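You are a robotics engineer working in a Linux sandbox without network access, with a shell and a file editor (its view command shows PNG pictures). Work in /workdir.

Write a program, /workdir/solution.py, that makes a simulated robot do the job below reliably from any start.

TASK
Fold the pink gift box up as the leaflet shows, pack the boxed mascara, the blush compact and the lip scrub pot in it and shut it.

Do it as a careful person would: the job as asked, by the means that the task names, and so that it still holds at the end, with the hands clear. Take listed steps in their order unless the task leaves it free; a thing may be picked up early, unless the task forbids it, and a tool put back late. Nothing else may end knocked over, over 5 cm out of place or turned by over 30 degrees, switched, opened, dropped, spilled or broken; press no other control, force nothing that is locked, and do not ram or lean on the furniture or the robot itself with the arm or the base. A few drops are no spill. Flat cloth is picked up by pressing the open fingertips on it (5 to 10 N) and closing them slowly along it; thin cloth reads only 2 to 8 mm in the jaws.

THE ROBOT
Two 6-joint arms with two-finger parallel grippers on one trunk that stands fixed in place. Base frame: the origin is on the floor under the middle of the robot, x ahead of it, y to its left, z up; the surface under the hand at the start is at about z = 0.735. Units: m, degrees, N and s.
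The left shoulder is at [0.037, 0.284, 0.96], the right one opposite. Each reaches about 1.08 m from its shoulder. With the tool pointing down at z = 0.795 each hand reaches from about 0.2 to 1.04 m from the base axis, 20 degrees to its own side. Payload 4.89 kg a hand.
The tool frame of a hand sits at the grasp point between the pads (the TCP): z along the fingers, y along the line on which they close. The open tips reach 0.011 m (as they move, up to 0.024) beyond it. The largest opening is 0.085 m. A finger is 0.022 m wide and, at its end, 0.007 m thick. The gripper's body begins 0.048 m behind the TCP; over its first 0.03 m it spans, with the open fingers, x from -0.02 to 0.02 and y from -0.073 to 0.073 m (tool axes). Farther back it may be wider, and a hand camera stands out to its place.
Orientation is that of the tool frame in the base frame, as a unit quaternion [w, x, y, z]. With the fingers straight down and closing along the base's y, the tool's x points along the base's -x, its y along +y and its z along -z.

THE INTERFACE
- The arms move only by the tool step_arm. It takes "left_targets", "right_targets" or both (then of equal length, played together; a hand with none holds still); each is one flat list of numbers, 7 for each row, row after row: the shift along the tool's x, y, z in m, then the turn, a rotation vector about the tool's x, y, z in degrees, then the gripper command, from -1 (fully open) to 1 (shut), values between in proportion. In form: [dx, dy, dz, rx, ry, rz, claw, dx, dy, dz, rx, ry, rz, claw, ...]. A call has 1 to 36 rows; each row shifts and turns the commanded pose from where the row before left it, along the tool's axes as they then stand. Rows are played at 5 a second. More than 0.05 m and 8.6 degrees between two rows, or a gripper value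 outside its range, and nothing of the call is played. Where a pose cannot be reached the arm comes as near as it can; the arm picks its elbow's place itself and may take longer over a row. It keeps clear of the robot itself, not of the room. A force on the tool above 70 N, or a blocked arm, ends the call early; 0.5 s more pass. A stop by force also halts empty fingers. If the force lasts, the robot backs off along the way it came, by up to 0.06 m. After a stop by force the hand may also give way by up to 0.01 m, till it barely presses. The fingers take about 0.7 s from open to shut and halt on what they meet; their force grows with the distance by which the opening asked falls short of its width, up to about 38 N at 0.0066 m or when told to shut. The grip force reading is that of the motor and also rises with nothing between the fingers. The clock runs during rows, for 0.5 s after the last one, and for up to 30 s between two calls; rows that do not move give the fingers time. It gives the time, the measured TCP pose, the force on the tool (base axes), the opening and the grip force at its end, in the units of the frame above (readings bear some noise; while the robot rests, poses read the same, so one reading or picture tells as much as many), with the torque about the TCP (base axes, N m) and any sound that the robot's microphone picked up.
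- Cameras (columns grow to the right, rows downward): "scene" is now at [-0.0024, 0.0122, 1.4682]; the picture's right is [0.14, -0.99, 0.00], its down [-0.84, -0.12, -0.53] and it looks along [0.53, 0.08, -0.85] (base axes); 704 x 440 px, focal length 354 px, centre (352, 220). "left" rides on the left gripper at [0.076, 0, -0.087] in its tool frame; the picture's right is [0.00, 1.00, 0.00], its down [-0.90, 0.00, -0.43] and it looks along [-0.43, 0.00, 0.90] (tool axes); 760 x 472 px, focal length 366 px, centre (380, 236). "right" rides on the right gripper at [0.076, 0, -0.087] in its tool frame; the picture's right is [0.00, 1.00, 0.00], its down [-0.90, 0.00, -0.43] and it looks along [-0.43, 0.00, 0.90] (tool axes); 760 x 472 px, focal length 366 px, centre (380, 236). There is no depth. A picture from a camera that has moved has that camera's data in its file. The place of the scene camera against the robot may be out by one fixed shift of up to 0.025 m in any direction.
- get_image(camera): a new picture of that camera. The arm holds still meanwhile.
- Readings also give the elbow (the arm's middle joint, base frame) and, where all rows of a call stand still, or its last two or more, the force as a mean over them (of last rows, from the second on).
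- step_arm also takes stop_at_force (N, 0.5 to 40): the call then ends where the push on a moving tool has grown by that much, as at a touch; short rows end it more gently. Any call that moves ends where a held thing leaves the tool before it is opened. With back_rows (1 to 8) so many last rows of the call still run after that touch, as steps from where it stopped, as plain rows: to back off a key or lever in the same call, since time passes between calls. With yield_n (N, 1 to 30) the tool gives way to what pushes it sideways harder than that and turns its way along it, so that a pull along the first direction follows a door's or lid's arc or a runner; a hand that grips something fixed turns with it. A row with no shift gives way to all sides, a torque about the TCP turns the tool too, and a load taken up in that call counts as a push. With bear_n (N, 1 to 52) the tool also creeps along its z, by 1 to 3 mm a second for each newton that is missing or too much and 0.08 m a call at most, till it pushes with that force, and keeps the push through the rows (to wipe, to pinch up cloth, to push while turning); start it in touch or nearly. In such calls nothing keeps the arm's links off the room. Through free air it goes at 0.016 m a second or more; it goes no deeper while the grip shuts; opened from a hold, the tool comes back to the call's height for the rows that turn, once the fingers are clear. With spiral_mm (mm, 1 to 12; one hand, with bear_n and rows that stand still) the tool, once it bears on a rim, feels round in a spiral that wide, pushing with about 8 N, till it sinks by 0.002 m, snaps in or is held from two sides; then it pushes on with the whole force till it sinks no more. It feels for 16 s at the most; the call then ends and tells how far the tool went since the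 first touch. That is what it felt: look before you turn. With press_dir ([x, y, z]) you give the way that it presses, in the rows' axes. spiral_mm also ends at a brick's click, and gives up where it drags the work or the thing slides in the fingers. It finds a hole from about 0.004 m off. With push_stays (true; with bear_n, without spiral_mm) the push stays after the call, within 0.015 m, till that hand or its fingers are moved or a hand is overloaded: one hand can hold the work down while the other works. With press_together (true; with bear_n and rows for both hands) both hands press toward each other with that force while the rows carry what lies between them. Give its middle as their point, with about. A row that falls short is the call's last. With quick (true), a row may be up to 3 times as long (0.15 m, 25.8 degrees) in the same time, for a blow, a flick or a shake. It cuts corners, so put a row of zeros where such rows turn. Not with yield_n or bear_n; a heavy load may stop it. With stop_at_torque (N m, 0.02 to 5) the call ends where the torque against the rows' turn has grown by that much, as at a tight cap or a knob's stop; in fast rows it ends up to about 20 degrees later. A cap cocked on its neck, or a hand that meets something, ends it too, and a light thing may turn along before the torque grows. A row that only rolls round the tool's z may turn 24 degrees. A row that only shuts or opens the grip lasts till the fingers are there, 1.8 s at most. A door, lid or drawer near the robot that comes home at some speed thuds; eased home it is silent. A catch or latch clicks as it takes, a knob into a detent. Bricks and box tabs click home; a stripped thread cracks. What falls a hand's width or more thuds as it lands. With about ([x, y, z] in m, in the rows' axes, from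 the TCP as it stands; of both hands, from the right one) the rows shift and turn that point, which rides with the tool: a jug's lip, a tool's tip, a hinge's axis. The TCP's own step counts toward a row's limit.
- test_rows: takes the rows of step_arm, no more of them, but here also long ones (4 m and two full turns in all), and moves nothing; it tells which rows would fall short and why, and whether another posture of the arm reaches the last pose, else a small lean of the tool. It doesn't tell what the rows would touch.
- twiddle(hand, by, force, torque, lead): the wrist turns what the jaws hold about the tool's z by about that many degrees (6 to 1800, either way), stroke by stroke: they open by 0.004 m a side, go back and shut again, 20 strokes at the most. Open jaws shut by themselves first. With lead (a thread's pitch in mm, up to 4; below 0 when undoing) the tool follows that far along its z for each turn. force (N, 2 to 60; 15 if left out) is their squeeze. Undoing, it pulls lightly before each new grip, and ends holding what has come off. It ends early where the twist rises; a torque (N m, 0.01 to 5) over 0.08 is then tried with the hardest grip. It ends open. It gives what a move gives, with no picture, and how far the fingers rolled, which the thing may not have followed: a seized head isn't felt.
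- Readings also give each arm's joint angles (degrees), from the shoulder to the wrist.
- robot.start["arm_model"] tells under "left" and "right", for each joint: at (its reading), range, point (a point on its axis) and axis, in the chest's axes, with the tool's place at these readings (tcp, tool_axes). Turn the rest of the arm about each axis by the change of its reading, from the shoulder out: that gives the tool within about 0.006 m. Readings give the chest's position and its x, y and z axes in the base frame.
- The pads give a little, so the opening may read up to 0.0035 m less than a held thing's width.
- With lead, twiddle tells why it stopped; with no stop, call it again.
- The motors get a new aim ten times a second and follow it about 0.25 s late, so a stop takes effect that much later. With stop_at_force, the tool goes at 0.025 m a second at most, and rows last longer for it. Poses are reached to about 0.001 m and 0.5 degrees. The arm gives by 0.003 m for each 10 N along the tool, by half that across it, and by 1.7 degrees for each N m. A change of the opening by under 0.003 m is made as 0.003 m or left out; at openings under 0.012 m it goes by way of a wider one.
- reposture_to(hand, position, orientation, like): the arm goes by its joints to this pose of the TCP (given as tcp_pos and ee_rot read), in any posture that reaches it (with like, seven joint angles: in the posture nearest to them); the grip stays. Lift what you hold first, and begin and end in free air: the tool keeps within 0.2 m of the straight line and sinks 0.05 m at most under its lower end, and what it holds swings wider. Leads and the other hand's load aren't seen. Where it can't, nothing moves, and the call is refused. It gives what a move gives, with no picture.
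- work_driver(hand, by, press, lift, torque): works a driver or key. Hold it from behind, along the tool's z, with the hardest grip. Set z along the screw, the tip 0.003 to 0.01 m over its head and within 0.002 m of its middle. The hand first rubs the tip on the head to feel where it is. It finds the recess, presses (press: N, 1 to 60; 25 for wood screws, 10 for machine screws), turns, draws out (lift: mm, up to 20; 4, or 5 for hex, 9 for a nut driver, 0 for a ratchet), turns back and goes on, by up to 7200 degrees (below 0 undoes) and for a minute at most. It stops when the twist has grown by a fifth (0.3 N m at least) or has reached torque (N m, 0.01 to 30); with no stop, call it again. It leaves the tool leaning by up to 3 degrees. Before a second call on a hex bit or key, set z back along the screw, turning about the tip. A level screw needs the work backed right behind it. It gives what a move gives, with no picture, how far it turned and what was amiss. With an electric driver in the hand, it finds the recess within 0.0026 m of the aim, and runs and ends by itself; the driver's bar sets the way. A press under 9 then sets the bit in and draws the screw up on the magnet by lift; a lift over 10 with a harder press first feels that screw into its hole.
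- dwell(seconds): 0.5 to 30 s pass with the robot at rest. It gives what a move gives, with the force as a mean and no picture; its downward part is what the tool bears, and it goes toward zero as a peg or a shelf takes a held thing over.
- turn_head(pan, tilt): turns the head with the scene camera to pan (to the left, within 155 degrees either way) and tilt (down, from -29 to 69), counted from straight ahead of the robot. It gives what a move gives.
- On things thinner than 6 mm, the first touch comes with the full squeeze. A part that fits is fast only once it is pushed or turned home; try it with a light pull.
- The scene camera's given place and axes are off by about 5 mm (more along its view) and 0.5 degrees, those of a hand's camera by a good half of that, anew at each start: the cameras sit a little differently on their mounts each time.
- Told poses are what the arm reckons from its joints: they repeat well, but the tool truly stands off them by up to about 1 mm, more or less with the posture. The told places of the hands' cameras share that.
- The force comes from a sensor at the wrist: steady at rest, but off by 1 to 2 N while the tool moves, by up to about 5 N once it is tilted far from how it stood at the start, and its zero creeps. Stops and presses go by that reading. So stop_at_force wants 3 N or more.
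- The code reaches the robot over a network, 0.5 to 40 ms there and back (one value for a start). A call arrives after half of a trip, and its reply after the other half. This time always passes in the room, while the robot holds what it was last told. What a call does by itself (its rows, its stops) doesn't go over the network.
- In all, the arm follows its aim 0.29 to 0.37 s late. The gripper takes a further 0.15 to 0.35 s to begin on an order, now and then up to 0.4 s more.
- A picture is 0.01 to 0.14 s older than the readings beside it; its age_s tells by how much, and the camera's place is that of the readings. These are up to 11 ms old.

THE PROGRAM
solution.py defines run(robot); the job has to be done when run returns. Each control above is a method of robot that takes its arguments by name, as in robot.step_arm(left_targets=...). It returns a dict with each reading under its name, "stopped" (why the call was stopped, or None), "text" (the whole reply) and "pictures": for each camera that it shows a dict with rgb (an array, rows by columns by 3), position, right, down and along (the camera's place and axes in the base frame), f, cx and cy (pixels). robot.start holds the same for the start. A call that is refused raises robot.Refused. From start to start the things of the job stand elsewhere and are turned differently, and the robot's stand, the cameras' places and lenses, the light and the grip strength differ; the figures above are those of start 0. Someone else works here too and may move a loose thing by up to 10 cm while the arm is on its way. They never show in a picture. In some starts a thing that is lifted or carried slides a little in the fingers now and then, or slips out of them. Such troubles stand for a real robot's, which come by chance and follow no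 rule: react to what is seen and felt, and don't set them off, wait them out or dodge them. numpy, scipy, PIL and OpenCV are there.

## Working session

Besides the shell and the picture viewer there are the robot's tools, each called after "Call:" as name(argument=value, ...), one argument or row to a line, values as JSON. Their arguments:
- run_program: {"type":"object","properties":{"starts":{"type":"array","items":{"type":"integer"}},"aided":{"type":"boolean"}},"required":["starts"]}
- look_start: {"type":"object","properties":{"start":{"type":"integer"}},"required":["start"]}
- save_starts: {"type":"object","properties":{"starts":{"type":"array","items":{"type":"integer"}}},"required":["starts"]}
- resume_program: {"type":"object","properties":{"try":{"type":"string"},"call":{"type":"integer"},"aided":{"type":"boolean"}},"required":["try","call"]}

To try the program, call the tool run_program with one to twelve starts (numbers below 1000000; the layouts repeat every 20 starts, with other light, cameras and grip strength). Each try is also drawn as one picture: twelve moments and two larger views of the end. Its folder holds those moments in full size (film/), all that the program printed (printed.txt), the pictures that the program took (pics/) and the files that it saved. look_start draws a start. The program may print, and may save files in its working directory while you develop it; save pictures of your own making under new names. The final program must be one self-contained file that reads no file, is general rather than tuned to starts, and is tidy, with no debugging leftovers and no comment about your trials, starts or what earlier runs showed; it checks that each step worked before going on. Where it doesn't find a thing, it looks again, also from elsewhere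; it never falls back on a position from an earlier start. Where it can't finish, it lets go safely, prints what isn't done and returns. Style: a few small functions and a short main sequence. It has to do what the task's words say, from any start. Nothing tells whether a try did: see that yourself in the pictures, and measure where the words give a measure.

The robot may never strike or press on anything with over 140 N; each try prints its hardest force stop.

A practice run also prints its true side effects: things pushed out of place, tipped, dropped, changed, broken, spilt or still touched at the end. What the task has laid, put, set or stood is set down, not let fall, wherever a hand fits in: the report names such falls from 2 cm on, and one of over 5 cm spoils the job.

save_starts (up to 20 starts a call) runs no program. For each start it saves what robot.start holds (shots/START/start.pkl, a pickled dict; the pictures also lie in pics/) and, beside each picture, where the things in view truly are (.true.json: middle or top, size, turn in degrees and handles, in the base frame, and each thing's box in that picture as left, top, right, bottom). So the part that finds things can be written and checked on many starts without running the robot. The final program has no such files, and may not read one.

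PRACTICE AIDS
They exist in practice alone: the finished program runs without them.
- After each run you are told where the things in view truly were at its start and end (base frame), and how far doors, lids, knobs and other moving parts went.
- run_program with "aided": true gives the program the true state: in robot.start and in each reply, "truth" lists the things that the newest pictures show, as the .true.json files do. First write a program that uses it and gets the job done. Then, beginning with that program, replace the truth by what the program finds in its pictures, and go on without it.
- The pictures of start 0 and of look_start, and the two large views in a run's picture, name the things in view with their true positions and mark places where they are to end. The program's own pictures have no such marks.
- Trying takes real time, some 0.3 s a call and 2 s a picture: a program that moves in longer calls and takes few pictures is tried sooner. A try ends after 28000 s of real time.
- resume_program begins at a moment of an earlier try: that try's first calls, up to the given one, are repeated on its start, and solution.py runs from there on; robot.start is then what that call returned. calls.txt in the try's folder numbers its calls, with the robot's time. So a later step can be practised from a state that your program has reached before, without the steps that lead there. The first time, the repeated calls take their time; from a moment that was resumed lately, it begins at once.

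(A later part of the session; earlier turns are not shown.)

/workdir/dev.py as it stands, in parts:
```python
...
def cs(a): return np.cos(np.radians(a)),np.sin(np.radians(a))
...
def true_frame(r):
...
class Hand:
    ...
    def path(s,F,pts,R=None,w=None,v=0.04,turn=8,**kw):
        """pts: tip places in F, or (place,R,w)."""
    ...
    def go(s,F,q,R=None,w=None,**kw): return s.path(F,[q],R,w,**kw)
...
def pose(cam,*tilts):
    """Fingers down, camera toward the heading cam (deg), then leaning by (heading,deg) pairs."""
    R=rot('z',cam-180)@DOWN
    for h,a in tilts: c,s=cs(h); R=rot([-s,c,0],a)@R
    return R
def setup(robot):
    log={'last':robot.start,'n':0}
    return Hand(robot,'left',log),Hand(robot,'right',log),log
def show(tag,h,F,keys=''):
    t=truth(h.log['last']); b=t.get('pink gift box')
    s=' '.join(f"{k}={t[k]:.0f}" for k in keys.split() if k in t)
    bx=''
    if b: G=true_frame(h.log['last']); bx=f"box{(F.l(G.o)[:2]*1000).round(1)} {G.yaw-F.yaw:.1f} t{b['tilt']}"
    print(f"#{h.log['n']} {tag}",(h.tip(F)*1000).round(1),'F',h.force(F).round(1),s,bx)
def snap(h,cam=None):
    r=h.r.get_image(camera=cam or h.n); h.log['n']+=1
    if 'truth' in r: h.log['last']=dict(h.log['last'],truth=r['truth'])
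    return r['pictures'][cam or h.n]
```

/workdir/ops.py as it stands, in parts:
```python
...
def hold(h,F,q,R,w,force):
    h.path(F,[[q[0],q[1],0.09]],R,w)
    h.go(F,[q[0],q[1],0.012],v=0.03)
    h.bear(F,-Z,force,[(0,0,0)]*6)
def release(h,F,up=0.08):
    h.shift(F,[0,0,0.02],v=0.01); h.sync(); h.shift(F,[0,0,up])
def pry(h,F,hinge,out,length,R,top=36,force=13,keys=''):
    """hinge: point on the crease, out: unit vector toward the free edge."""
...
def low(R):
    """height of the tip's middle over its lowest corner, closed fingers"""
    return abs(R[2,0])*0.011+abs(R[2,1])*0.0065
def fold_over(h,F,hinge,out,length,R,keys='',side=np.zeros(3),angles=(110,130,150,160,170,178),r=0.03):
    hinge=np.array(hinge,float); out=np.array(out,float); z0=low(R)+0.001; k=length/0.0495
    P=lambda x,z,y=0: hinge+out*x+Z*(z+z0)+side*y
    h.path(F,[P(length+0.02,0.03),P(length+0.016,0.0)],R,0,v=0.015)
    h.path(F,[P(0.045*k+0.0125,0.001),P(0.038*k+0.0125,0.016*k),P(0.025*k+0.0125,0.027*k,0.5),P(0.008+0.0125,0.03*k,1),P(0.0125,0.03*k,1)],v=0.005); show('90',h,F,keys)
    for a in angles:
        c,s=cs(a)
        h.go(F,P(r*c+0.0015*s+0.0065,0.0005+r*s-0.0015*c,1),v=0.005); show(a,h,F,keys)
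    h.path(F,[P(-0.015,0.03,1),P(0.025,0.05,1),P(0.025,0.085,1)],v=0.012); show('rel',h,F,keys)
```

Call:
resume_program(
  try="013_start19",
  call=36,
  aided=true,
)

```text
start 19: the program ran to its end; ended at 270 s after 29 calls; force stops 0; side effects: gift is still touched; picture: runs/014_start19/film.png
truly, at the start (base frame, m): pink gift box middle [0.432, 0.113, 0.736], turned 10.0 degrees; boxed mascara middle [0.445, -0.16, 0.749], turned 102.0 degrees; pink gift box inside top [0.431, 0.114, 0.738], turned 10.0 degrees; blush compact middle [0.522, -0.163, 0.748], turned 85.0 degrees; lip scrub pot middle [0.593, -0.129, 0.749], turned 106.0 degrees; gift box leaflet middle [0.724, 0.186, 0.868], turned -92.0 degrees; pink gift box right back ear middle [0.522, 0.221, 0.736], turned to 0.0 degrees (shut 90.0, open 0.0); pink gift box right side middle [0.539, 0.132, 0.736], turned to -0.0 degrees (shut 90.0, open 0.0); pink gift box back wall middle [0.415, 0.202, 0.736], turned to -0.0 degrees (shut 90.0, open 0.0); pink gift box right lid wing middle [0.496, 0.308, 0.736], turned to 0.0 degrees (shut 90.0, open 0.0); spares tray middle [0.523, -0.151, 0.743], turned 97.0 degrees; pink gift box lid middle [0.4, 0.287, 0.736], turned to -0.0 degrees (shut 90.0, open 0.0); pink gift box right front ear middle [0.555, 0.041, 0.736], turned to -0.0 degrees (shut 90.0, open 0.0); pink gift box front wall middle [0.448, 0.023, 0.736], turned to -0.0 degrees (shut 90.0, open 0.0); pink gift box wall top middle [0.453, -0.005, 0.736], turned to -0.0 degrees (shut 90.0, open 0.0); pink gift box inner wall middle [0.458, -0.032, 0.736], turned to 0.0 degrees (shut 90.0, open 0.0)
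truly, at the end (base frame, m): pink gift box middle [0.434, 0.113, 0.736], turned 10.0 degrees; boxed mascara middle [0.445, -0.16, 0.749], turned 102.0 degrees; pink gift box inside top [0.434, 0.115, 0.738], turned 10.0 degrees; blush compact middle [0.522, -0.163, 0.748], turned 85.0 degrees; lip scrub pot middle [0.593, -0.129, 0.749], turned 106.0 degrees; pink gift box right side middle [0.521, 0.129, 0.761], turned to 80.3 degrees (shut 90.0, open 0.0); pink gift box back wall middle [0.418, 0.203, 0.737], turned to 0.0 degrees (shut 90.0, open 0.0); pink gift box right front ear middle [0.537, 0.038, 0.761], turned to -1.4 degrees (shut 90.0, open 0.0); pink gift box left side middle [0.348, 0.098, 0.761], turned to 82.4 degrees (shut 90.0, open 0.0); pink gift box right back ear middle [0.505, 0.218, 0.761], turned to -1.4 degrees (shut 90.0, open 0.0); pink gift box left back ear middle [0.319, 0.181, 0.759], turned to -31.7 degrees (shut 90.0, open 0.0); pink gift box front wall middle [0.45, 0.023, 0.737], turned to 0.0 degrees (shut 90.0, open 0.0); pink gift box lid middle [0.403, 0.288, 0.737], turned to -0.0 degrees (shut 90.0, open 0.0); pink gift box wall top middle [0.455, -0.004, 0.737], turned to -0.0 degrees (shut 90.0, open 0.0); pink gift box left front ear middle [0.348, 0.009, 0.759], turned to -31.7 degrees (shut 90.0, open 0.0); gift box leaflet middle [0.724, 0.186, 0.868], turned -92.0 degrees
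truly, parts that move: pink gift box right back ear turns from 90 (shut) to 0 (open) degrees: 0 at the start, -1.5 to 0 on the way, -1.4 at the end; pink gift box right side turns from 90 (shut) to 0 (open) degrees: -0 at the start, -0 to 135 on the way, 80.3 at the end; pink gift box back wall turns from 90 (shut) to 0 (open) degrees: -0 at the start, -0 to 0.1 on the way, 0 at the end; pink gift box right lid wing turns from 90 (shut) to 0 (open) degrees: 0 at the start, 0 to 0 on the way, 0 at the end; pink gift box lid turns from 90 (shut) to 0 (open) degrees: -0 at the start, -0.1 to -0 on the way, -0 at the end; pink gift box right front ear turns from 90 (shut) to 0 (open) degrees: -0 at the start, -1.5 to -0 on the way, -1.4 at the end; pink gift box front wall turns from 90 (shut) to 0 (open) degrees: -0 at the start, -0 to -0 on the way, 0 at the end; pink gift box wall top turns from 90 (shut) to 0 (open) degrees: -0 at the start, -0 to -0 on the way, -0 at the end
#3 90 [ 97.2 -30.   35.8] F [3.7 2.1 0.4] RS=91 RFE=0 RBE=0 LS=82 LFE=-32 box[0.1 0. ] 0.0 t0
#4 120 [ 77.9 -30.3  32.5] F [ 5.2  0.4 -0.1] RS=119 RFE=0 RBE=0 LS=82 LFE=-32 box[0.1 0. ] 0.0 t0
#5 rel [108.8 -30.7  91.1] F [ 1.1  0.6 -0.4] RS=60 RFE=0 RBE=0 LS=82 LFE=-32 box[0.1 0. ] 0.0 t0
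#6 120 0 [ 77.8 -30.7  33.5] F [ 4.5  0.1 -1.2] RS=118 RFE=0 RBE=0 LS=82 LFE=-32 box[0.1 0. ] 0.0 t0
#7    rel [134.4 -30.3  25.6] F [ 1.4  0.6 -1.1] RS=62 RFE=0 RBE=0 LS=82 LFE=-32 box[0. 0.] 0.0 t0
#8 120 0 [ 77.6 -30.5  33. ] F [ 4.2  1.2 -1.1] RS=119 RFE=0 RBE=0 LS=82 LFE=-32 box[0.1 0. ] 0.0 t0
#9    rel [134.3 -30.9  26.2] F [ 1.1  0.2 -0.9] RS=63 RFE=0 RBE=0 LS=82 LFE=-32 box[0. 0.] 0.0 t0
#10 120 5 [ 77.7 -31.   33.8] F [ 4.9  1.3 -0.5] RS=118 RFE=0 RBE=0 LS=82 LFE=-32 box[0.1 0. ] 0.0 t0
#11    rel [134.3 -31.2  26.4] F [ 0.5  0.7 -0.6] RS=67 RFE=0 RBE=0 LS=82 LFE=-32 box[0. 0.] 0.0 t0
#12 120 30 [ 77.8 -31.2  34. ] F [ 4.   0.6 -1.8] RS=118 RFE=0 RBE=0 LS=82 LFE=-32 box[0.1 0. ] 0.0 t0
#13    rel [134.4 -31.2  27.2] F [ 1.8  1.  -1.7] RS=68 RFE=0 RBE=0 LS=82 LFE=-32 box[-0.3  0. ] -0.1 t0
#14 120 60 [ 78.1 -31.1  34.5] F [ 4.7  0.3 -1.8] RS=117 RFE=0 RBE=0 LS=82 LFE=-32 box[-0.3  0.1] -0.1 t0
#15    rel [134.1 -31.4  27.1] F [ 0.9  0.3 -0.7] RS=68 RFE=0 RBE=0 LS=82 LFE=-32 box[-0.2  0. ] -0.2 t0
#16 135 0 [ 70.1 -31.4  30.5] F [4.2 1.1 0.5] RS=130 RFE=0 RBE=0 LS=82 LFE=-32 box[-0.2  0. ] -0.2 t0
#17    rel [133.5 -31.4  27.1] F [ 1.3  1.2 -0.3] RS=70 RFE=0 RBE=0 LS=82 LFE=-32 box[-0.2  0. ] -0.2 t0
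#18 135 30 [ 70.6 -31.7  29.9] F [ 5.   1.1 -0.7] RS=130 RFE=0 RBE=0 LS=82 LFE=-32 box[-0.2  0. ] -0.2 t0
#19    rel [133.6 -31.5  27.7] F [ 0.7  0.6 -1.2] RS=77 RFE=0 RBE=0 LS=82 LFE=-32 box[-0.2  0. ] -0.2 t0
#20 145 0 [ 67.7 -31.7  27.8] F [ 6.8 -0.4  0.8] RS=135 RFE=-1 RBE=-1 LS=82 LFE=-32 box[-0.2  0. ] -0.2 t0
#21    rel [133.6 -32.   28.2] F [ 0.8  0.6 -1.2] RS=78 RFE=-1 RBE=-1 LS=82 LFE=-32 box[-0.2  0. ] -0.2 t0
#22 145 30 [ 68.1 -31.8  27.7] F [ 6.7  0.4 -0.3] RS=135 RFE=-1 RBE=-1 LS=82 LFE=-32 box[-0.2  0.2] -0.3 t0
#23    rel [133.8 -32.2  28.7] F [ 1.1  1.1 -1.2] RS=80 RFE=-1 RBE=-1 LS=82 LFE=-32 box[-0.4  0.2] -0.3 t0
```

```bash
cd /workdir
python3 - <<'E'
s=open('ops.py').read()
i=s.index('def fold_over')
s=s[:i]+'''def wait(h,t): h.log['last']=h.r.dwell(seconds=t); h.log['n']+=1
def fold_over(h,F,hinge,out,length,R,keys='',side=np.zeros(3),end=146,r=0.03,t=10):
    hinge=np.array(hinge,float); out=np.array(out,float); z0=low(R)+0.001; k=length/0.0495
    P=lambda x,z,y=0: hinge+out*x+Z*(z+z0)+side*y
    at=lambda a: P(r*cs(a)[0]+0.0015*cs(a)[1]+0.0065,0.0005+r*cs(a)[1]-0.0015*cs(a)[0],1)
    h.path(F,[P(length+0.02,0.03),P(length+0.016,0.0)],R,0,v=0.015)
    h.path(F,[P(0.045*k+0.0125,0.001),P(0.038*k+0.0125,0.016*k),P(0.025*k+0.0125,0.027*k,0.5),P(0.008+0.0125,0.03*k,1),P(0.0125,0.03*k,1),at(110),at(130),at(end)],v=0.005); show(end,h,F,keys)
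    wait(h,t)
    h.path(F,[P(0.0,0.035,1),P(0.03,0.04,1),P(0.03,0.085,1)],v=0.012); show('rel',h,F,keys)
def fold_ear(h,F,sx,sy,R,keys,end=155,z=0.024,r=0.038):
    def at(a,gap=0.015):
        c,s=cs(a); inward=r*s-gap*c; along=r*c+gap*s
        return np.array([sx*(0.084+0.003-inward),sy*(0.0633+along),z])
    h.path(F,[at(0,0.026)+Z*0.07,at(0,0.026)],R,0,v=0.025)
    h.path(F,[at(a) for a in np.linspace(0,end,12)],v=0.008); show(end,h,F,keys)
    wait(h,8)
    h.path(F,[at(end-20),at(end-45),at(end-45)+Z*0.07],v=0.012); show('rel',h,F,keys)
'''
open('ops.py','w').write(s)
E
cat > solution.py <<'E'
import sys; sys.path.insert(0,'/workdir')
from ops import *
def run(robot):
    L,R,log=setup(robot); F=true_frame(robot.start)
    RR=pose(-90,(-90,22)); RL=pose(90,(90,22))
    hold(L,F,[0,0.02],RL,0.03,35); snap(L); show('hold',L,F)
    for sx,k in((-1,'LS'),(1,'RS')):
        out=np.array([sx,0,0.]); 
        F=true_frame(log['last'])
        pry(R,F,[sx*0.084,0.01,0],out,0.0495,RR,keys=k,top=48)
        F=true_frame(log['last'])
        fold_over(R,F,[sx*0.084,0.0,0],out,0.0495,RR,k,side=np.array([0,-0.03,0]))
    snap(R)
    F=true_frame(log['last'])
    fold_ear(R,F,1,-1,RR,'RS RFE'); fold_ear(R,F,-1,-1,RR,'LS LFE')
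    release(L,F); L.go(F,[0,0.1,0.1],RL,0)
    hold(R,F,[0,-0.01],RR,0.02,20); snap(L)
    F=true_frame(log['last'])
    fold_ear(L,F,1,1,RL,'RS RBE'); fold_ear(L,F,-1,1,RL,'LS LBE')
    release(R,F); R.go(F,[0,-0.1,0.12],RR,0); snap(R); show('end',R,F,'LS RS LFE RFE LBE RBE')
E
```

```text
(no output)
```

Call:
run_program(
  starts=[19],
  aided=true,
)

```text
start 19: the program ran to its end; ended at 175 s after 60 calls; force stops 0; side effects: none; picture: runs/015_start19/film.png
truly, at the start (base frame, m): pink gift box middle [0.432, 0.113, 0.736], turned 10.0 degrees; boxed mascara middle [0.445, -0.16, 0.749], turned 102.0 degrees; pink gift box inside top [0.431, 0.114, 0.738], turned 10.0 degrees; blush compact middle [0.522, -0.163, 0.748], turned 85.0 degrees; lip scrub pot middle [0.593, -0.129, 0.749], turned 106.0 degrees; gift box leaflet middle [0.724, 0.186, 0.868], turned -92.0 degrees; pink gift box right back ear middle [0.522, 0.221, 0.736], turned to 0.0 degrees (shut 90.0, open 0.0); pink gift box right side middle [0.539, 0.132, 0.736], turned to -0.0 degrees (shut 90.0, open 0.0); pink gift box back wall middle [0.415, 0.202, 0.736], turned to -0.0 degrees (shut 90.0, open 0.0); pink gift box right lid wing middle [0.496, 0.308, 0.736], turned to 0.0 degrees (shut 90.0, open 0.0); spares tray middle [0.523, -0.151, 0.743], turned 97.0 degrees; pink gift box lid middle [0.4, 0.287, 0.736], turned to -0.0 degrees (shut 90.0, open 0.0); pink gift box right front ear middle [0.555, 0.041, 0.736], turned to -0.0 degrees (shut 90.0, open 0.0); pink gift box front wall middle [0.448, 0.023, 0.736], turned to -0.0 degrees (shut 90.0, open 0.0); pink gift box wall top middle [0.453, -0.005, 0.736], turned to -0.0 degrees (shut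 90.0, open 0.0); pink gift box inner wall middle [0.458, -0.032, 0.736], turned to 0.0 degrees (shut 90.0, open 0.0)
truly, at the end (base frame, m): pink gift box middle [0.411, 0.123, 0.737], turned 2.0 degrees; boxed mascara middle [0.445, -0.16, 0.749], turned 102.0 degrees; pink gift box inside top [0.411, 0.124, 0.738], turned 2.0 degrees; blush compact middle [0.522, -0.163, 0.748], turned 85.0 degrees; lip scrub pot middle [0.593, -0.129, 0.749], turned 106.0 degrees; pink gift box wall top middle [0.416, 0.004, 0.737], turned to -0.1 degrees (shut 90.0, open 0.0); pink gift box front wall middle [0.415, 0.031, 0.737], turned to 0.8 degrees (shut 90.0, open 0.0); pink gift box inner wall middle [0.417, -0.024, 0.738], turned to 1.3 degrees (shut 90.0, open 0.0); pink gift box right front ear middle [0.5, 0.034, 0.762], turned to 11.4 degrees (shut 90.0, open 0.0); pink gift box left front ear middle [0.324, 0.026, 0.76], turned to -1.0 degrees (shut 90.0, open 0.0); pink gift box left back ear middle [0.317, 0.209, 0.76], turned to -0.6 degrees (shut 90.0, open 0.0); pink gift box left side middle [0.321, 0.119, 0.76], turned to 75.4 degrees (shut 90.0, open 0.0); pink gift box back wall middle [0.407, 0.214, 0.736], turned to -0.0 degrees (shut 90.0, open 0.0); pink gift box right back ear middle [0.473, 0.19, 0.768], turned to 87.2 degrees (shut 90.0, open 0.0); pink gift box right side middle [0.502, 0.126, 0.76], turned to 74.2 degrees (shut 90.0, open 0.0); pink gift box lid middle [0.404, 0.3, 0.737], turned to 0.0 degrees (shut 90.0, open 0.0)
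truly, parts that move: pink gift box right back ear turns from 90 (shut) to 0 (open) degrees: 0 at the start, -3.9 to 147.6 on the way, 87.2 at the end; pink gift box right side turns from 90 (shut) to 0 (open) degrees: -0 at the start, -0 to 136.4 on the way, 74.2 at the end; pink gift box back wall turns from 90 (shut) to 0 (open) degrees: -0 at the start, -0 to 3 on the way, -0 at the end; pink gift box right lid wing turns from 90 (shut) to 0 (open) degrees: 0 at the start, 0 to 0 on the way, 0 at the end; pink gift box lid turns from 90 (shut) to 0 (open) degrees: -0 at the start, -0.1 to 0.9 on the way, 0 at the end; pink gift box right front ear turns from 90 (shut) to 0 (open) degrees: -0 at the start, -3.9 to 26.9 on the way, 11.4 at the end; pink gift box front wall turns from 90 (shut) to 0 (open) degrees: -0 at the start, -11.2 to 0.8 on the way, 0.8 at the end; pink gift box wall top turns from 90 (shut) to 0 (open) degrees: -0 at the start, -0.1 to 8.1 on the way, -0.1 at the end
#4 hold [ 1.1 19.6  4.2] F [-2.4 -3.5 25.3]  box[0.5 0.1] 0.1 t0
#7 touch [-144.5   10.5    4.7] F [ 0.7  0.8 -0.3] LS=0 box[ 0.2 -0. ] -0.1 t0
#9 bear [-136.4   10.2    4.6] F [-11.8   1.1   4.5] LS=-0 box[0.7 0. ] -0.1 t0
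#10 up [-134.6    9.8   12.9] F [-11.    1.4  -0.8] LS=10 box[1.9 0. ] 0.2 t0
#11 up [-130.    10.2   23.1] F [-10.7   1.3  -0.1] LS=22 box[2.2 0.2] 0.2 t0
#12 up [-124.3   10.4   32.7] F [-10.9   0.2   3.2] LS=35 box[2.5 0.1] 0.2 t0
#13 up [-116.    10.2   41.8] F [-10.1  -0.7   7.3] LS=50 box[2.7 0.1] 0.3 t0
#14 off [-137.5   10.5   39.9] F [ 1.4  1.1 -1.5] LS=21 box[2.9 0.1] 0.2 t0
#16 146 [-68.8 -29.7  25.6] F [-3.6  1.6  5. ] LS=136 box[ 0.1 -0.1] 0.0 t0
#18 rel [-115.2  -30.    89.9] F [ 1.5  0.6 -0.7] LS=81 box[ 0.2 -0.2] -0.0 t0
#21 touch [144.3  11.    4.8] F [ 1.3  0.8 -0.9] RS=0 box[-0.  -0.1] -0.0 t0
#23 bear [138.3  10.7   4.9] F [ 9.1  0.7 -0.7] RS=0 box[-0.  -0.1] -0.0 t0
#24 up [136.5  11.   15.1] F [12.6  0.6 -1.6] RS=12 box[-0.3 -0.1] -0.1 t0
#25 up [131.7  10.6  24.5] F [11.4  1.1 -0.1] RS=25 box[-0.6 -0.3] -0.2 t0
#26 up [125.7  10.9  34.6] F [12.6 -0.   3.1] RS=39 box[-0.6 -0.3] -0.2 t0
#27 up [117.3  10.7  42.7] F [10.   0.8  5.1] RS=53 box[-0.8 -0.2] -0.1 t0
#28 off [138.2  11.1  38.4] F [ 1.1  1.1 -0.5] RS=23 box[-0.8 -0.2] -0.1 t0
#30 146 [ 68.3 -29.6  26.8] F [6.8 1.8 3.6] RS=136 box[0.1 0. ] -0.0 t0
#32 rel [114.  -30.4  91.1] F [ 1.1  0.7 -1.4] RS=81 box[ 0.2 -0.1] -0.1 t0
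#35 155 [ 65.3 -43.8  32.2] F [ 18.6 -25.1  14. ] RS=114 RFE=27 box[-17.2  21.3] 0.4 t3
#37 rel [ 45.8 -64.4  94.4] F [ 1.6  0.8 -1.7] RS=81 RFE=11 box[-22.1  15.4] -9.0 t0
#39 155 [-57.2 -34.6  24.3] F [ 1.   1.  -1.3] LS=75 LFE=-1 box[-21.5  15.3] -9.1 t0
#41 rel [-45.2 -63.9  93.5] F [ 0.4  0.  -0.6] LS=75 LFE=-1 box[-21.1  15.2] -9.2 t0
  ! left stopped in row 3 (left hand): the held thing left the tool; the commanded pose is now the measured one
#50 155 [57.1 35.2 24.3] F [0.5 0.8 0.8] RS=75 RBE=148 box[-1.7 -1.5] 1.2 t0
#52 rel [45.5 64.6 94.4] F [ 0.3  0.7 -0.2] RS=74 RBE=87 box[-1.5 -1.4] 1.2 t0
  > left ["left hand out of reach, approached as far as the arm can: row 8 (row 8: the arm would meet the robot's body; short by 0.003 m and 0.0 degrees)"]
#54 155 [-58.   34.9  74. ] F [0.5 1.3 0.4] LS=75 LBE=-1 box[-1.2 -1.3] 1.2 t0
#56 rel [-46.1  63.8 143.5] F [-0.1 -0.2  0. ] LS=75 LBE=-1 box[-1.1 -1.3] 1.2 t0
#60 end [ -0.5 -99.4 120.6] F [ 1.2  1.  -0.9] LS=75 RS=74 LFE=-1 RFE=11 LBE=-1 RBE=87 box[-1.1 -1.3] 1.2 t0
```

```bash
cd /workdir; ls; echo ------; cat lib.py; echo ------; cat dev.py; echo ------; cat ops.py; echo -----; cat solution.py
```

```text
__pycache__
dev.py
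grip.pkl
gripview.py
lib.py
ops.py
pics
rect.py
runs
shots
solution.py
start0
v
------
import numpy as np, json, pickle
from scipy.spatial.transform import Rotation as Rot
from PIL import Image
np.set_printoptions(precision=4,suppress=True,linewidth=200)
def quat2R(q): return Rot.from_quat([q[1],q[2],q[3],q[0]]).as_matrix()
def R2quat(R):
    q=Rot.from_matrix(R).as_quat(); return [q[3],q[0],q[1],q[2]]
def rot(axis,deg):
    a=np.array({'x':[1,0,0],'y':[0,1,0],'z':[0,0,1]}[axis] if isinstance(axis,str) else axis,float)
    return Rot.from_rotvec(a/np.linalg.norm(a)*np.radians(deg)).as_matrix()
DOWN=np.diag([-1.,1,-1])
def claw(w): return float(np.clip(1-2*w/0.085,-1,1))
class Bot:
    def __init__(s,robot):
        s.r=robot; s.last=robot.start
        s.p={h:np.array(s.last[h+'_tcp_pos']) for h in('left','right')}
        s.R={h:quat2R(s.last[h+'_ee_rot']) for h in('left','right')}
        s.g={h:claw(s.last[h+'_gripper_width']) for h in('left','right')}
    def go(s,h,p=None,R=None,g=None,v=0.04,w=7,n=1,**kw):
        p0,R0=s.p[h],s.R[h]
        p=p0 if p is None else np.array(p,float); R=R0 if R is None else R; g=s.g[h] if g is None else g
        rv=Rot.from_matrix(R0.T@R).as_rotvec()
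        N=max(n,int(np.ceil(np.linalg.norm(p-p0)/v)),int(np.ceil(np.degrees(np.linalg.norm(rv))/w)))
        rows=[];Rc=R0
        for i in range(N):
            rows.append(list(Rc.T@(p-p0)/N)+list(np.degrees(rv/N))+[g]); Rc=Rc@Rot.from_rotvec(rv/N).as_matrix()
        for i in range(0,N,36):
            s.last=s.r.step_arm(**{h+'_targets':[float(x) for r in rows[i:i+36] for x in r]},**kw)
            if s.last['stopped']: print('  !',s.last['stopped'][8:100]); break
        s.g[h]=g
        if s.last['stopped']:
            s.p[h]=np.array(s.last[h+'_tcp_pos']); s.R[h]=quat2R(s.last[h+'_ee_rot'])
        else: s.p[h],s.R[h]=p,R
        return s.last

SHORT={'right side':'RS','left side':'LS','right front ear':'RFE','left front ear':'LFE','right back ear':'RBE','left back ear':'LBE','front wall':'FW','wall top':'WT','inner wall':'IW','back wall':'BW','lid':'LID','lid flap':'FL','right lid wing':'RW','left lid wing':'LW'}
def tr(r,tag=''):
    s=''
    for t in r.get('truth',[]):
        n=t['name'].replace('pink gift box ','')
        if n in SHORT: s+=f" {SHORT[n]}={t['now']:.0f}"
        if n=='pink gift box': s=f" box={t['centre']},{t['yaw']},t{t['tilt']}"+s
    print(f"[{tag}]",s)
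def st(r,h):
    return f"{h[0]} p={r[h+'_tcp_pos']} F={r[h+'_contact_force']} w={r[h+'_gripper_width']} {'STOP' if r['stopped'] else ''}"
def extra(r):
    import re
    return [l for l in r['text'].split('\n') if not re.match(r'(left_|right_|chest|head pan|clock|left joints|right joints|stop)',l)] or ''
def truth(r):
    d={}
    for t in r.get('truth',[]):
        n=t['name'].replace('pink gift box ','')
        if n in SHORT: d[SHORT[n]]=t['now']
        else: d[n]=t
    return d
------
import numpy as np, re
from scipy.spatial.transform import Rotation as Rot
from lib import rot,quat2R,DOWN,truth,extra,SHORT
np.set_printoptions(precision=4,suppress=True,linewidth=200)
TABLE=0.735
def claw(w): return float(np.clip(1-2*w/0.085,-1,1))
def tipz(w): return 0.0235-0.0572+np.sqrt(0.0575**2-(w/2-0.0057)**2)
def unit(v): v=np.array(v,float); return v/np.linalg.norm(v)
def cs(a): return np.cos(np.radians(a)),np.sin(np.radians(a))
class Frame:
    def __init__(s,xy,yaw): s.o=np.array([xy[0],xy[1],TABLE]); s.yaw=yaw; s.R=rot('z',yaw)
    def w(s,q): return s.o+s.R@np.array(q,float)
    def l(s,p): return s.R.T@(np.array(p)-s.o)
FLAT={'pink gift box':(0,0),'right side':(0.1087,0),'left side':(-0.1087,0),'front wall':(0,-0.0912),'back wall':(0,0.0911),'lid':(0,0.1773),'inner wall':(0,-0.1467)}
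PIV={'right side':(0.084,0),'left side':(-0.084,0),'front wall':(0,-0.0666),'back wall':(0,0.0666)}
def true_frame(r):
    A=[];B=[]
    T={t['name'].replace('pink gift box ',''):t for t in r['truth']}
    b=T['pink gift box']; A.append((0,0)); B.append(b['centre'][:2])
    for n,q in PIV.items():
        if n in T: A.append(q); B.append(T[n]['pivot'][:2])
    for n,q in FLAT.items():
        if n in T and 'now' in T[n] and abs(T[n]['centre'][2]-0.7365)<0.001: A.append(q); B.append(T[n]['centre'][:2])
    A=np.array(A)@[1,1j];B=np.array(B)@[1,1j]
    z=np.sum(np.conj(A-A.mean())*(B-B.mean()))+0.01*np.exp(1j*np.radians(b['yaw'])); z/=abs(z); o=B.mean()-z*A.mean()
    return Frame((o.real,o.imag),np.degrees(np.angle(z)))
class Hand:
    def __init__(s,robot,name,log):
        s.r=robot; s.n=name; s.log=log; s.sync(robot.start); s.w=float(np.clip(robot.start[name+'_gripper_width'],0,0.085))
        if s.w>0.084: s.w=0.085
        if s.w<0.002: s.w=0
    def sync(s,r=None):
        r=r or s.log['last']; s.p=np.array(r[s.n+'_tcp_pos']); s.R=quat2R(r[s.n+'_ee_rot'])
    def tip(s,F):
        r=s.log['last']; return F.l(np.array(r[s.n+'_tcp_pos'])+quat2R(r[s.n+'_ee_rot'])[:,2]*tipz(s.w))
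    def force(s,F): return F.R.T@s.log['last'][s.n+'_contact_force']
    def call(s,rows,**kw):
        for i in range(0,len(rows),36):
            r=s.r.step_arm(**{s.n+'_targets':[float(x) for row in rows[i:i+36] for x in row]},**kw); s.log['last']=r; s.log['n']+=1
            if r['stopped'] and 'as much as was asked' not in r['stopped']: print('  !',s.n,r['stopped'][:200])
            if extra(r): print('  >',s.n,str(extra(r))[:300])
            if r['stopped']: s.sync(r); break
        return r
    def path(s,F,pts,R=None,w=None,v=0.04,turn=8,**kw):
        """pts: tip places in F, or (place,R,w)."""
        rows=[]
        for q in pts:
            Rq,wq=R,w
            if len(q)==3 and np.ndim(q[0]): q,Rq,wq=q
            R1=s.R if Rq is None else F.R@Rq; w1=s.w if wq is None else wq
            t0=s.p+s.R[:,2]*tipz(s.w); t1=F.w(q); rv=Rot.from_matrix(s.R.T@R1).as_rotvec(); w0=s.w
            N=int(max(1,np.ceil(np.linalg.norm(t1-t0)/v),np.ceil(np.degrees(np.linalg.norm(rv))/turn),np.ceil(abs(w1-w0)/0.025)))
            for i in range(1,N+1):
                Rn=s.R@Rot.from_rotvec(rv/N).as_matrix(); s.w=w0+(w1-w0)*i/N
                pn=t0+(t1-t0)*i/N-Rn[:,2]*tipz(s.w)
                rows.append([*(s.R.T@(pn-s.p)),*np.degrees(rv/N),claw(s.w)]); s.p,s.R=pn,Rn
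        return s.call(rows,**kw)
    def go(s,F,q,R=None,w=None,**kw): return s.path(F,[q],R,w,**kw)
    def shift(s,F,d,**kw): return s.go(F,F.l(s.p+s.R[:,2]*tipz(s.w))+d,**kw)
    def bear(s,F,d,force,steps=((0,0,0),)*3):
        rows=[[*(s.R.T@F.R@np.array(q,float)),0,0,0,claw(s.w)] for q in steps]
        r=s.call(rows,bear_n=force,press_dir=[float(x) for x in s.R.T@F.R@unit(d)],push_stays=True)
        s.p=np.array(r[s.n+'_tcp_pos']); return r
def pose(cam,*tilts):
    """Fingers down, camera toward the heading cam (deg), then leaning by (heading,deg) pairs."""
    R=rot('z',cam-180)@DOWN
    for h,a in tilts: c,s=cs(h); R=rot([-s,c,0],a)@R
    return R
def setup(robot):
    log={'last':robot.start,'n':0}
    return Hand(robot,'left',log),Hand(robot,'right',log),log
def show(tag,h,F,keys=''):
    t=truth(h.log['last']); b=t.get('pink gift box')
    s=' '.join(f"{k}={t[k]:.0f}" for k in keys.split() if k in t)
    bx=''
    if b: G=true_frame(h.log['last']); bx=f"box{(F.l(G.o)[:2]*1000).round(1)} {G.yaw-F.yaw:.1f} t{b['tilt']}"
    print(f"#{h.log['n']} {tag}",(h.tip(F)*1000).round(1),'F',h.force(F).round(1),s,bx)
def snap(h,cam=None):
    r=h.r.get_image(camera=cam or h.n); h.log['n']+=1
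    if 'truth' in r: h.log['last']=dict(h.log['last'],truth=r['truth'])
    return r['pictures'][cam or h.n]
------
from dev import *
Z=np.array([0,0,1.])
def hold(h,F,q,R,w,force):
    h.path(F,[[q[0],q[1],0.09]],R,w)
    h.go(F,[q[0],q[1],0.012],v=0.03)
    h.bear(F,-Z,force,[(0,0,0)]*6)
def release(h,F,up=0.08):
    h.shift(F,[0,0,0.02],v=0.01); h.sync(); h.shift(F,[0,0,up])
def pry(h,F,hinge,out,length,R,top=36,force=13,keys=''):
    """hinge: point on the crease, out: unit vector toward the free edge."""
    hinge=np.array(hinge,float); out=np.array(out,float)
    start=hinge+out*(length+0.0065+0.005)
    h.path(F,[start+Z*0.08],R,0); h.go(F,start+Z*0.012,v=0.03)
    h.go(F,start-Z*0.002,v=0.0007,stop_at_force=3); show('touch',h,F,keys)
    h.shift(F,-out*0.004-Z*0.0003,v=0.001)
    for i in range(3):
        h.bear(F,-out,force); show('bear',h,F,keys)
        if h.force(F)@out>0.65*force: break
    arc=lambda a: length*(out*cs(a)[0]+Z*cs(a)[1])
    for a in range(0,top,12):
        h.bear(F,-arc(a+4),force,[arc(a+k+3)-arc(a+k) for k in range(0,12,3)]); show('up',h,F,keys)
    h.shift(F,out*0.025,v=0.006); h.sync(); show('off',h,F,keys)
def low(R):
    """height of the tip's middle over its lowest corner, closed fingers"""
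    return abs(R[2,0])*0.011+abs(R[2,1])*0.0065
def wait(h,t): h.log['last']=h.r.dwell(seconds=t); h.log['n']+=1
def fold_over(h,F,hinge,out,length,R,keys='',side=np.zeros(3),end=146,r=0.03,t=10):
    hinge=np.array(hinge,float); out=np.array(out,float); z0=low(R)+0.001; k=length/0.0495
    P=lambda x,z,y=0: hinge+out*x+Z*(z+z0)+side*y
    at=lambda a: P(r*cs(a)[0]+0.0015*cs(a)[1]+0.0065,0.0005+r*cs(a)[1]-0.0015*cs(a)[0],1)
    h.path(F,[P(length+0.02,0.03),P(length+0.016,0.0)],R,0,v=0.015)
    h.path(F,[P(0.045*k+0.0125,0.001),P(0.038*k+0.0125,0.016*k),P(0.025*k+0.0125,0.027*k,0.5),P(0.008+0.0125,0.03*k,1),P(0.0125,0.03*k,1),at(110),at(130),at(end)],v=0.005); show(end,h,F,keys)
    wait(h,t)
    h.path(F,[P(0.0,0.035,1),P(0.03,0.04,1),P(0.03,0.085,1)],v=0.012); show('rel',h,F,keys)
def fold_ear(h,F,sx,sy,R,keys,end=155,z=0.024,r=0.038):
    def at(a,gap=0.015):
        c,s=cs(a); inward=r*s-gap*c; along=r*c+gap*s
        return np.array([sx*(0.084+0.003-inward),sy*(0.0633+along),z])
    h.path(F,[at(0,0.026)+Z*0.07,at(0,0.026)],R,0,v=0.025)
    h.path(F,[at(a) for a in np.linspace(0,end,12)],v=0.008); show(end,h,F,keys)
    wait(h,8)
    h.path(F,[at(end-20),at(end-45),at(end-45)+Z*0.07],v=0.012); show('rel',h,F,keys)
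-----
import sys; sys.path.insert(0,'/workdir')
from ops import *
def run(robot):
    L,R,log=setup(robot); F=true_frame(robot.start)
    RR=pose(-90,(-90,22)); RL=pose(90,(90,22))
    hold(L,F,[0,0.02],RL,0.03,35); snap(L); show('hold',L,F)
    for sx,k in((-1,'LS'),(1,'RS')):
        out=np.array([sx,0,0.]); 
        F=true_frame(log['last'])
        pry(R,F,[sx*0.084,0.01,0],out,0.0495,RR,keys=k,top=48)
        F=true_frame(log['last'])
        fold_over(R,F,[sx*0.084,0.0,0],out,0.0495,RR,k,side=np.array([0,-0.03,0]))
    snap(R)
    F=true_frame(log['last'])
    fold_ear(R,F,1,-1,RR,'RS RFE'); fold_ear(R,F,-1,-1,RR,'LS LFE')
    release(L,F); L.go(F,[0,0.1,0.1],RL,0)
    hold(R,F,[0,-0.01],RR,0.02,20); snap(L)
    F=true_frame(log['last'])
    fold_ear(L,F,1,1,RL,'RS RBE'); fold_ear(L,F,-1,1,RL,'LS LBE')
    release(R,F); R.go(F,[0,-0.1,0.12],RR,0); snap(R); show('end',R,F,'LS RS LFE RFE LBE RBE')
```

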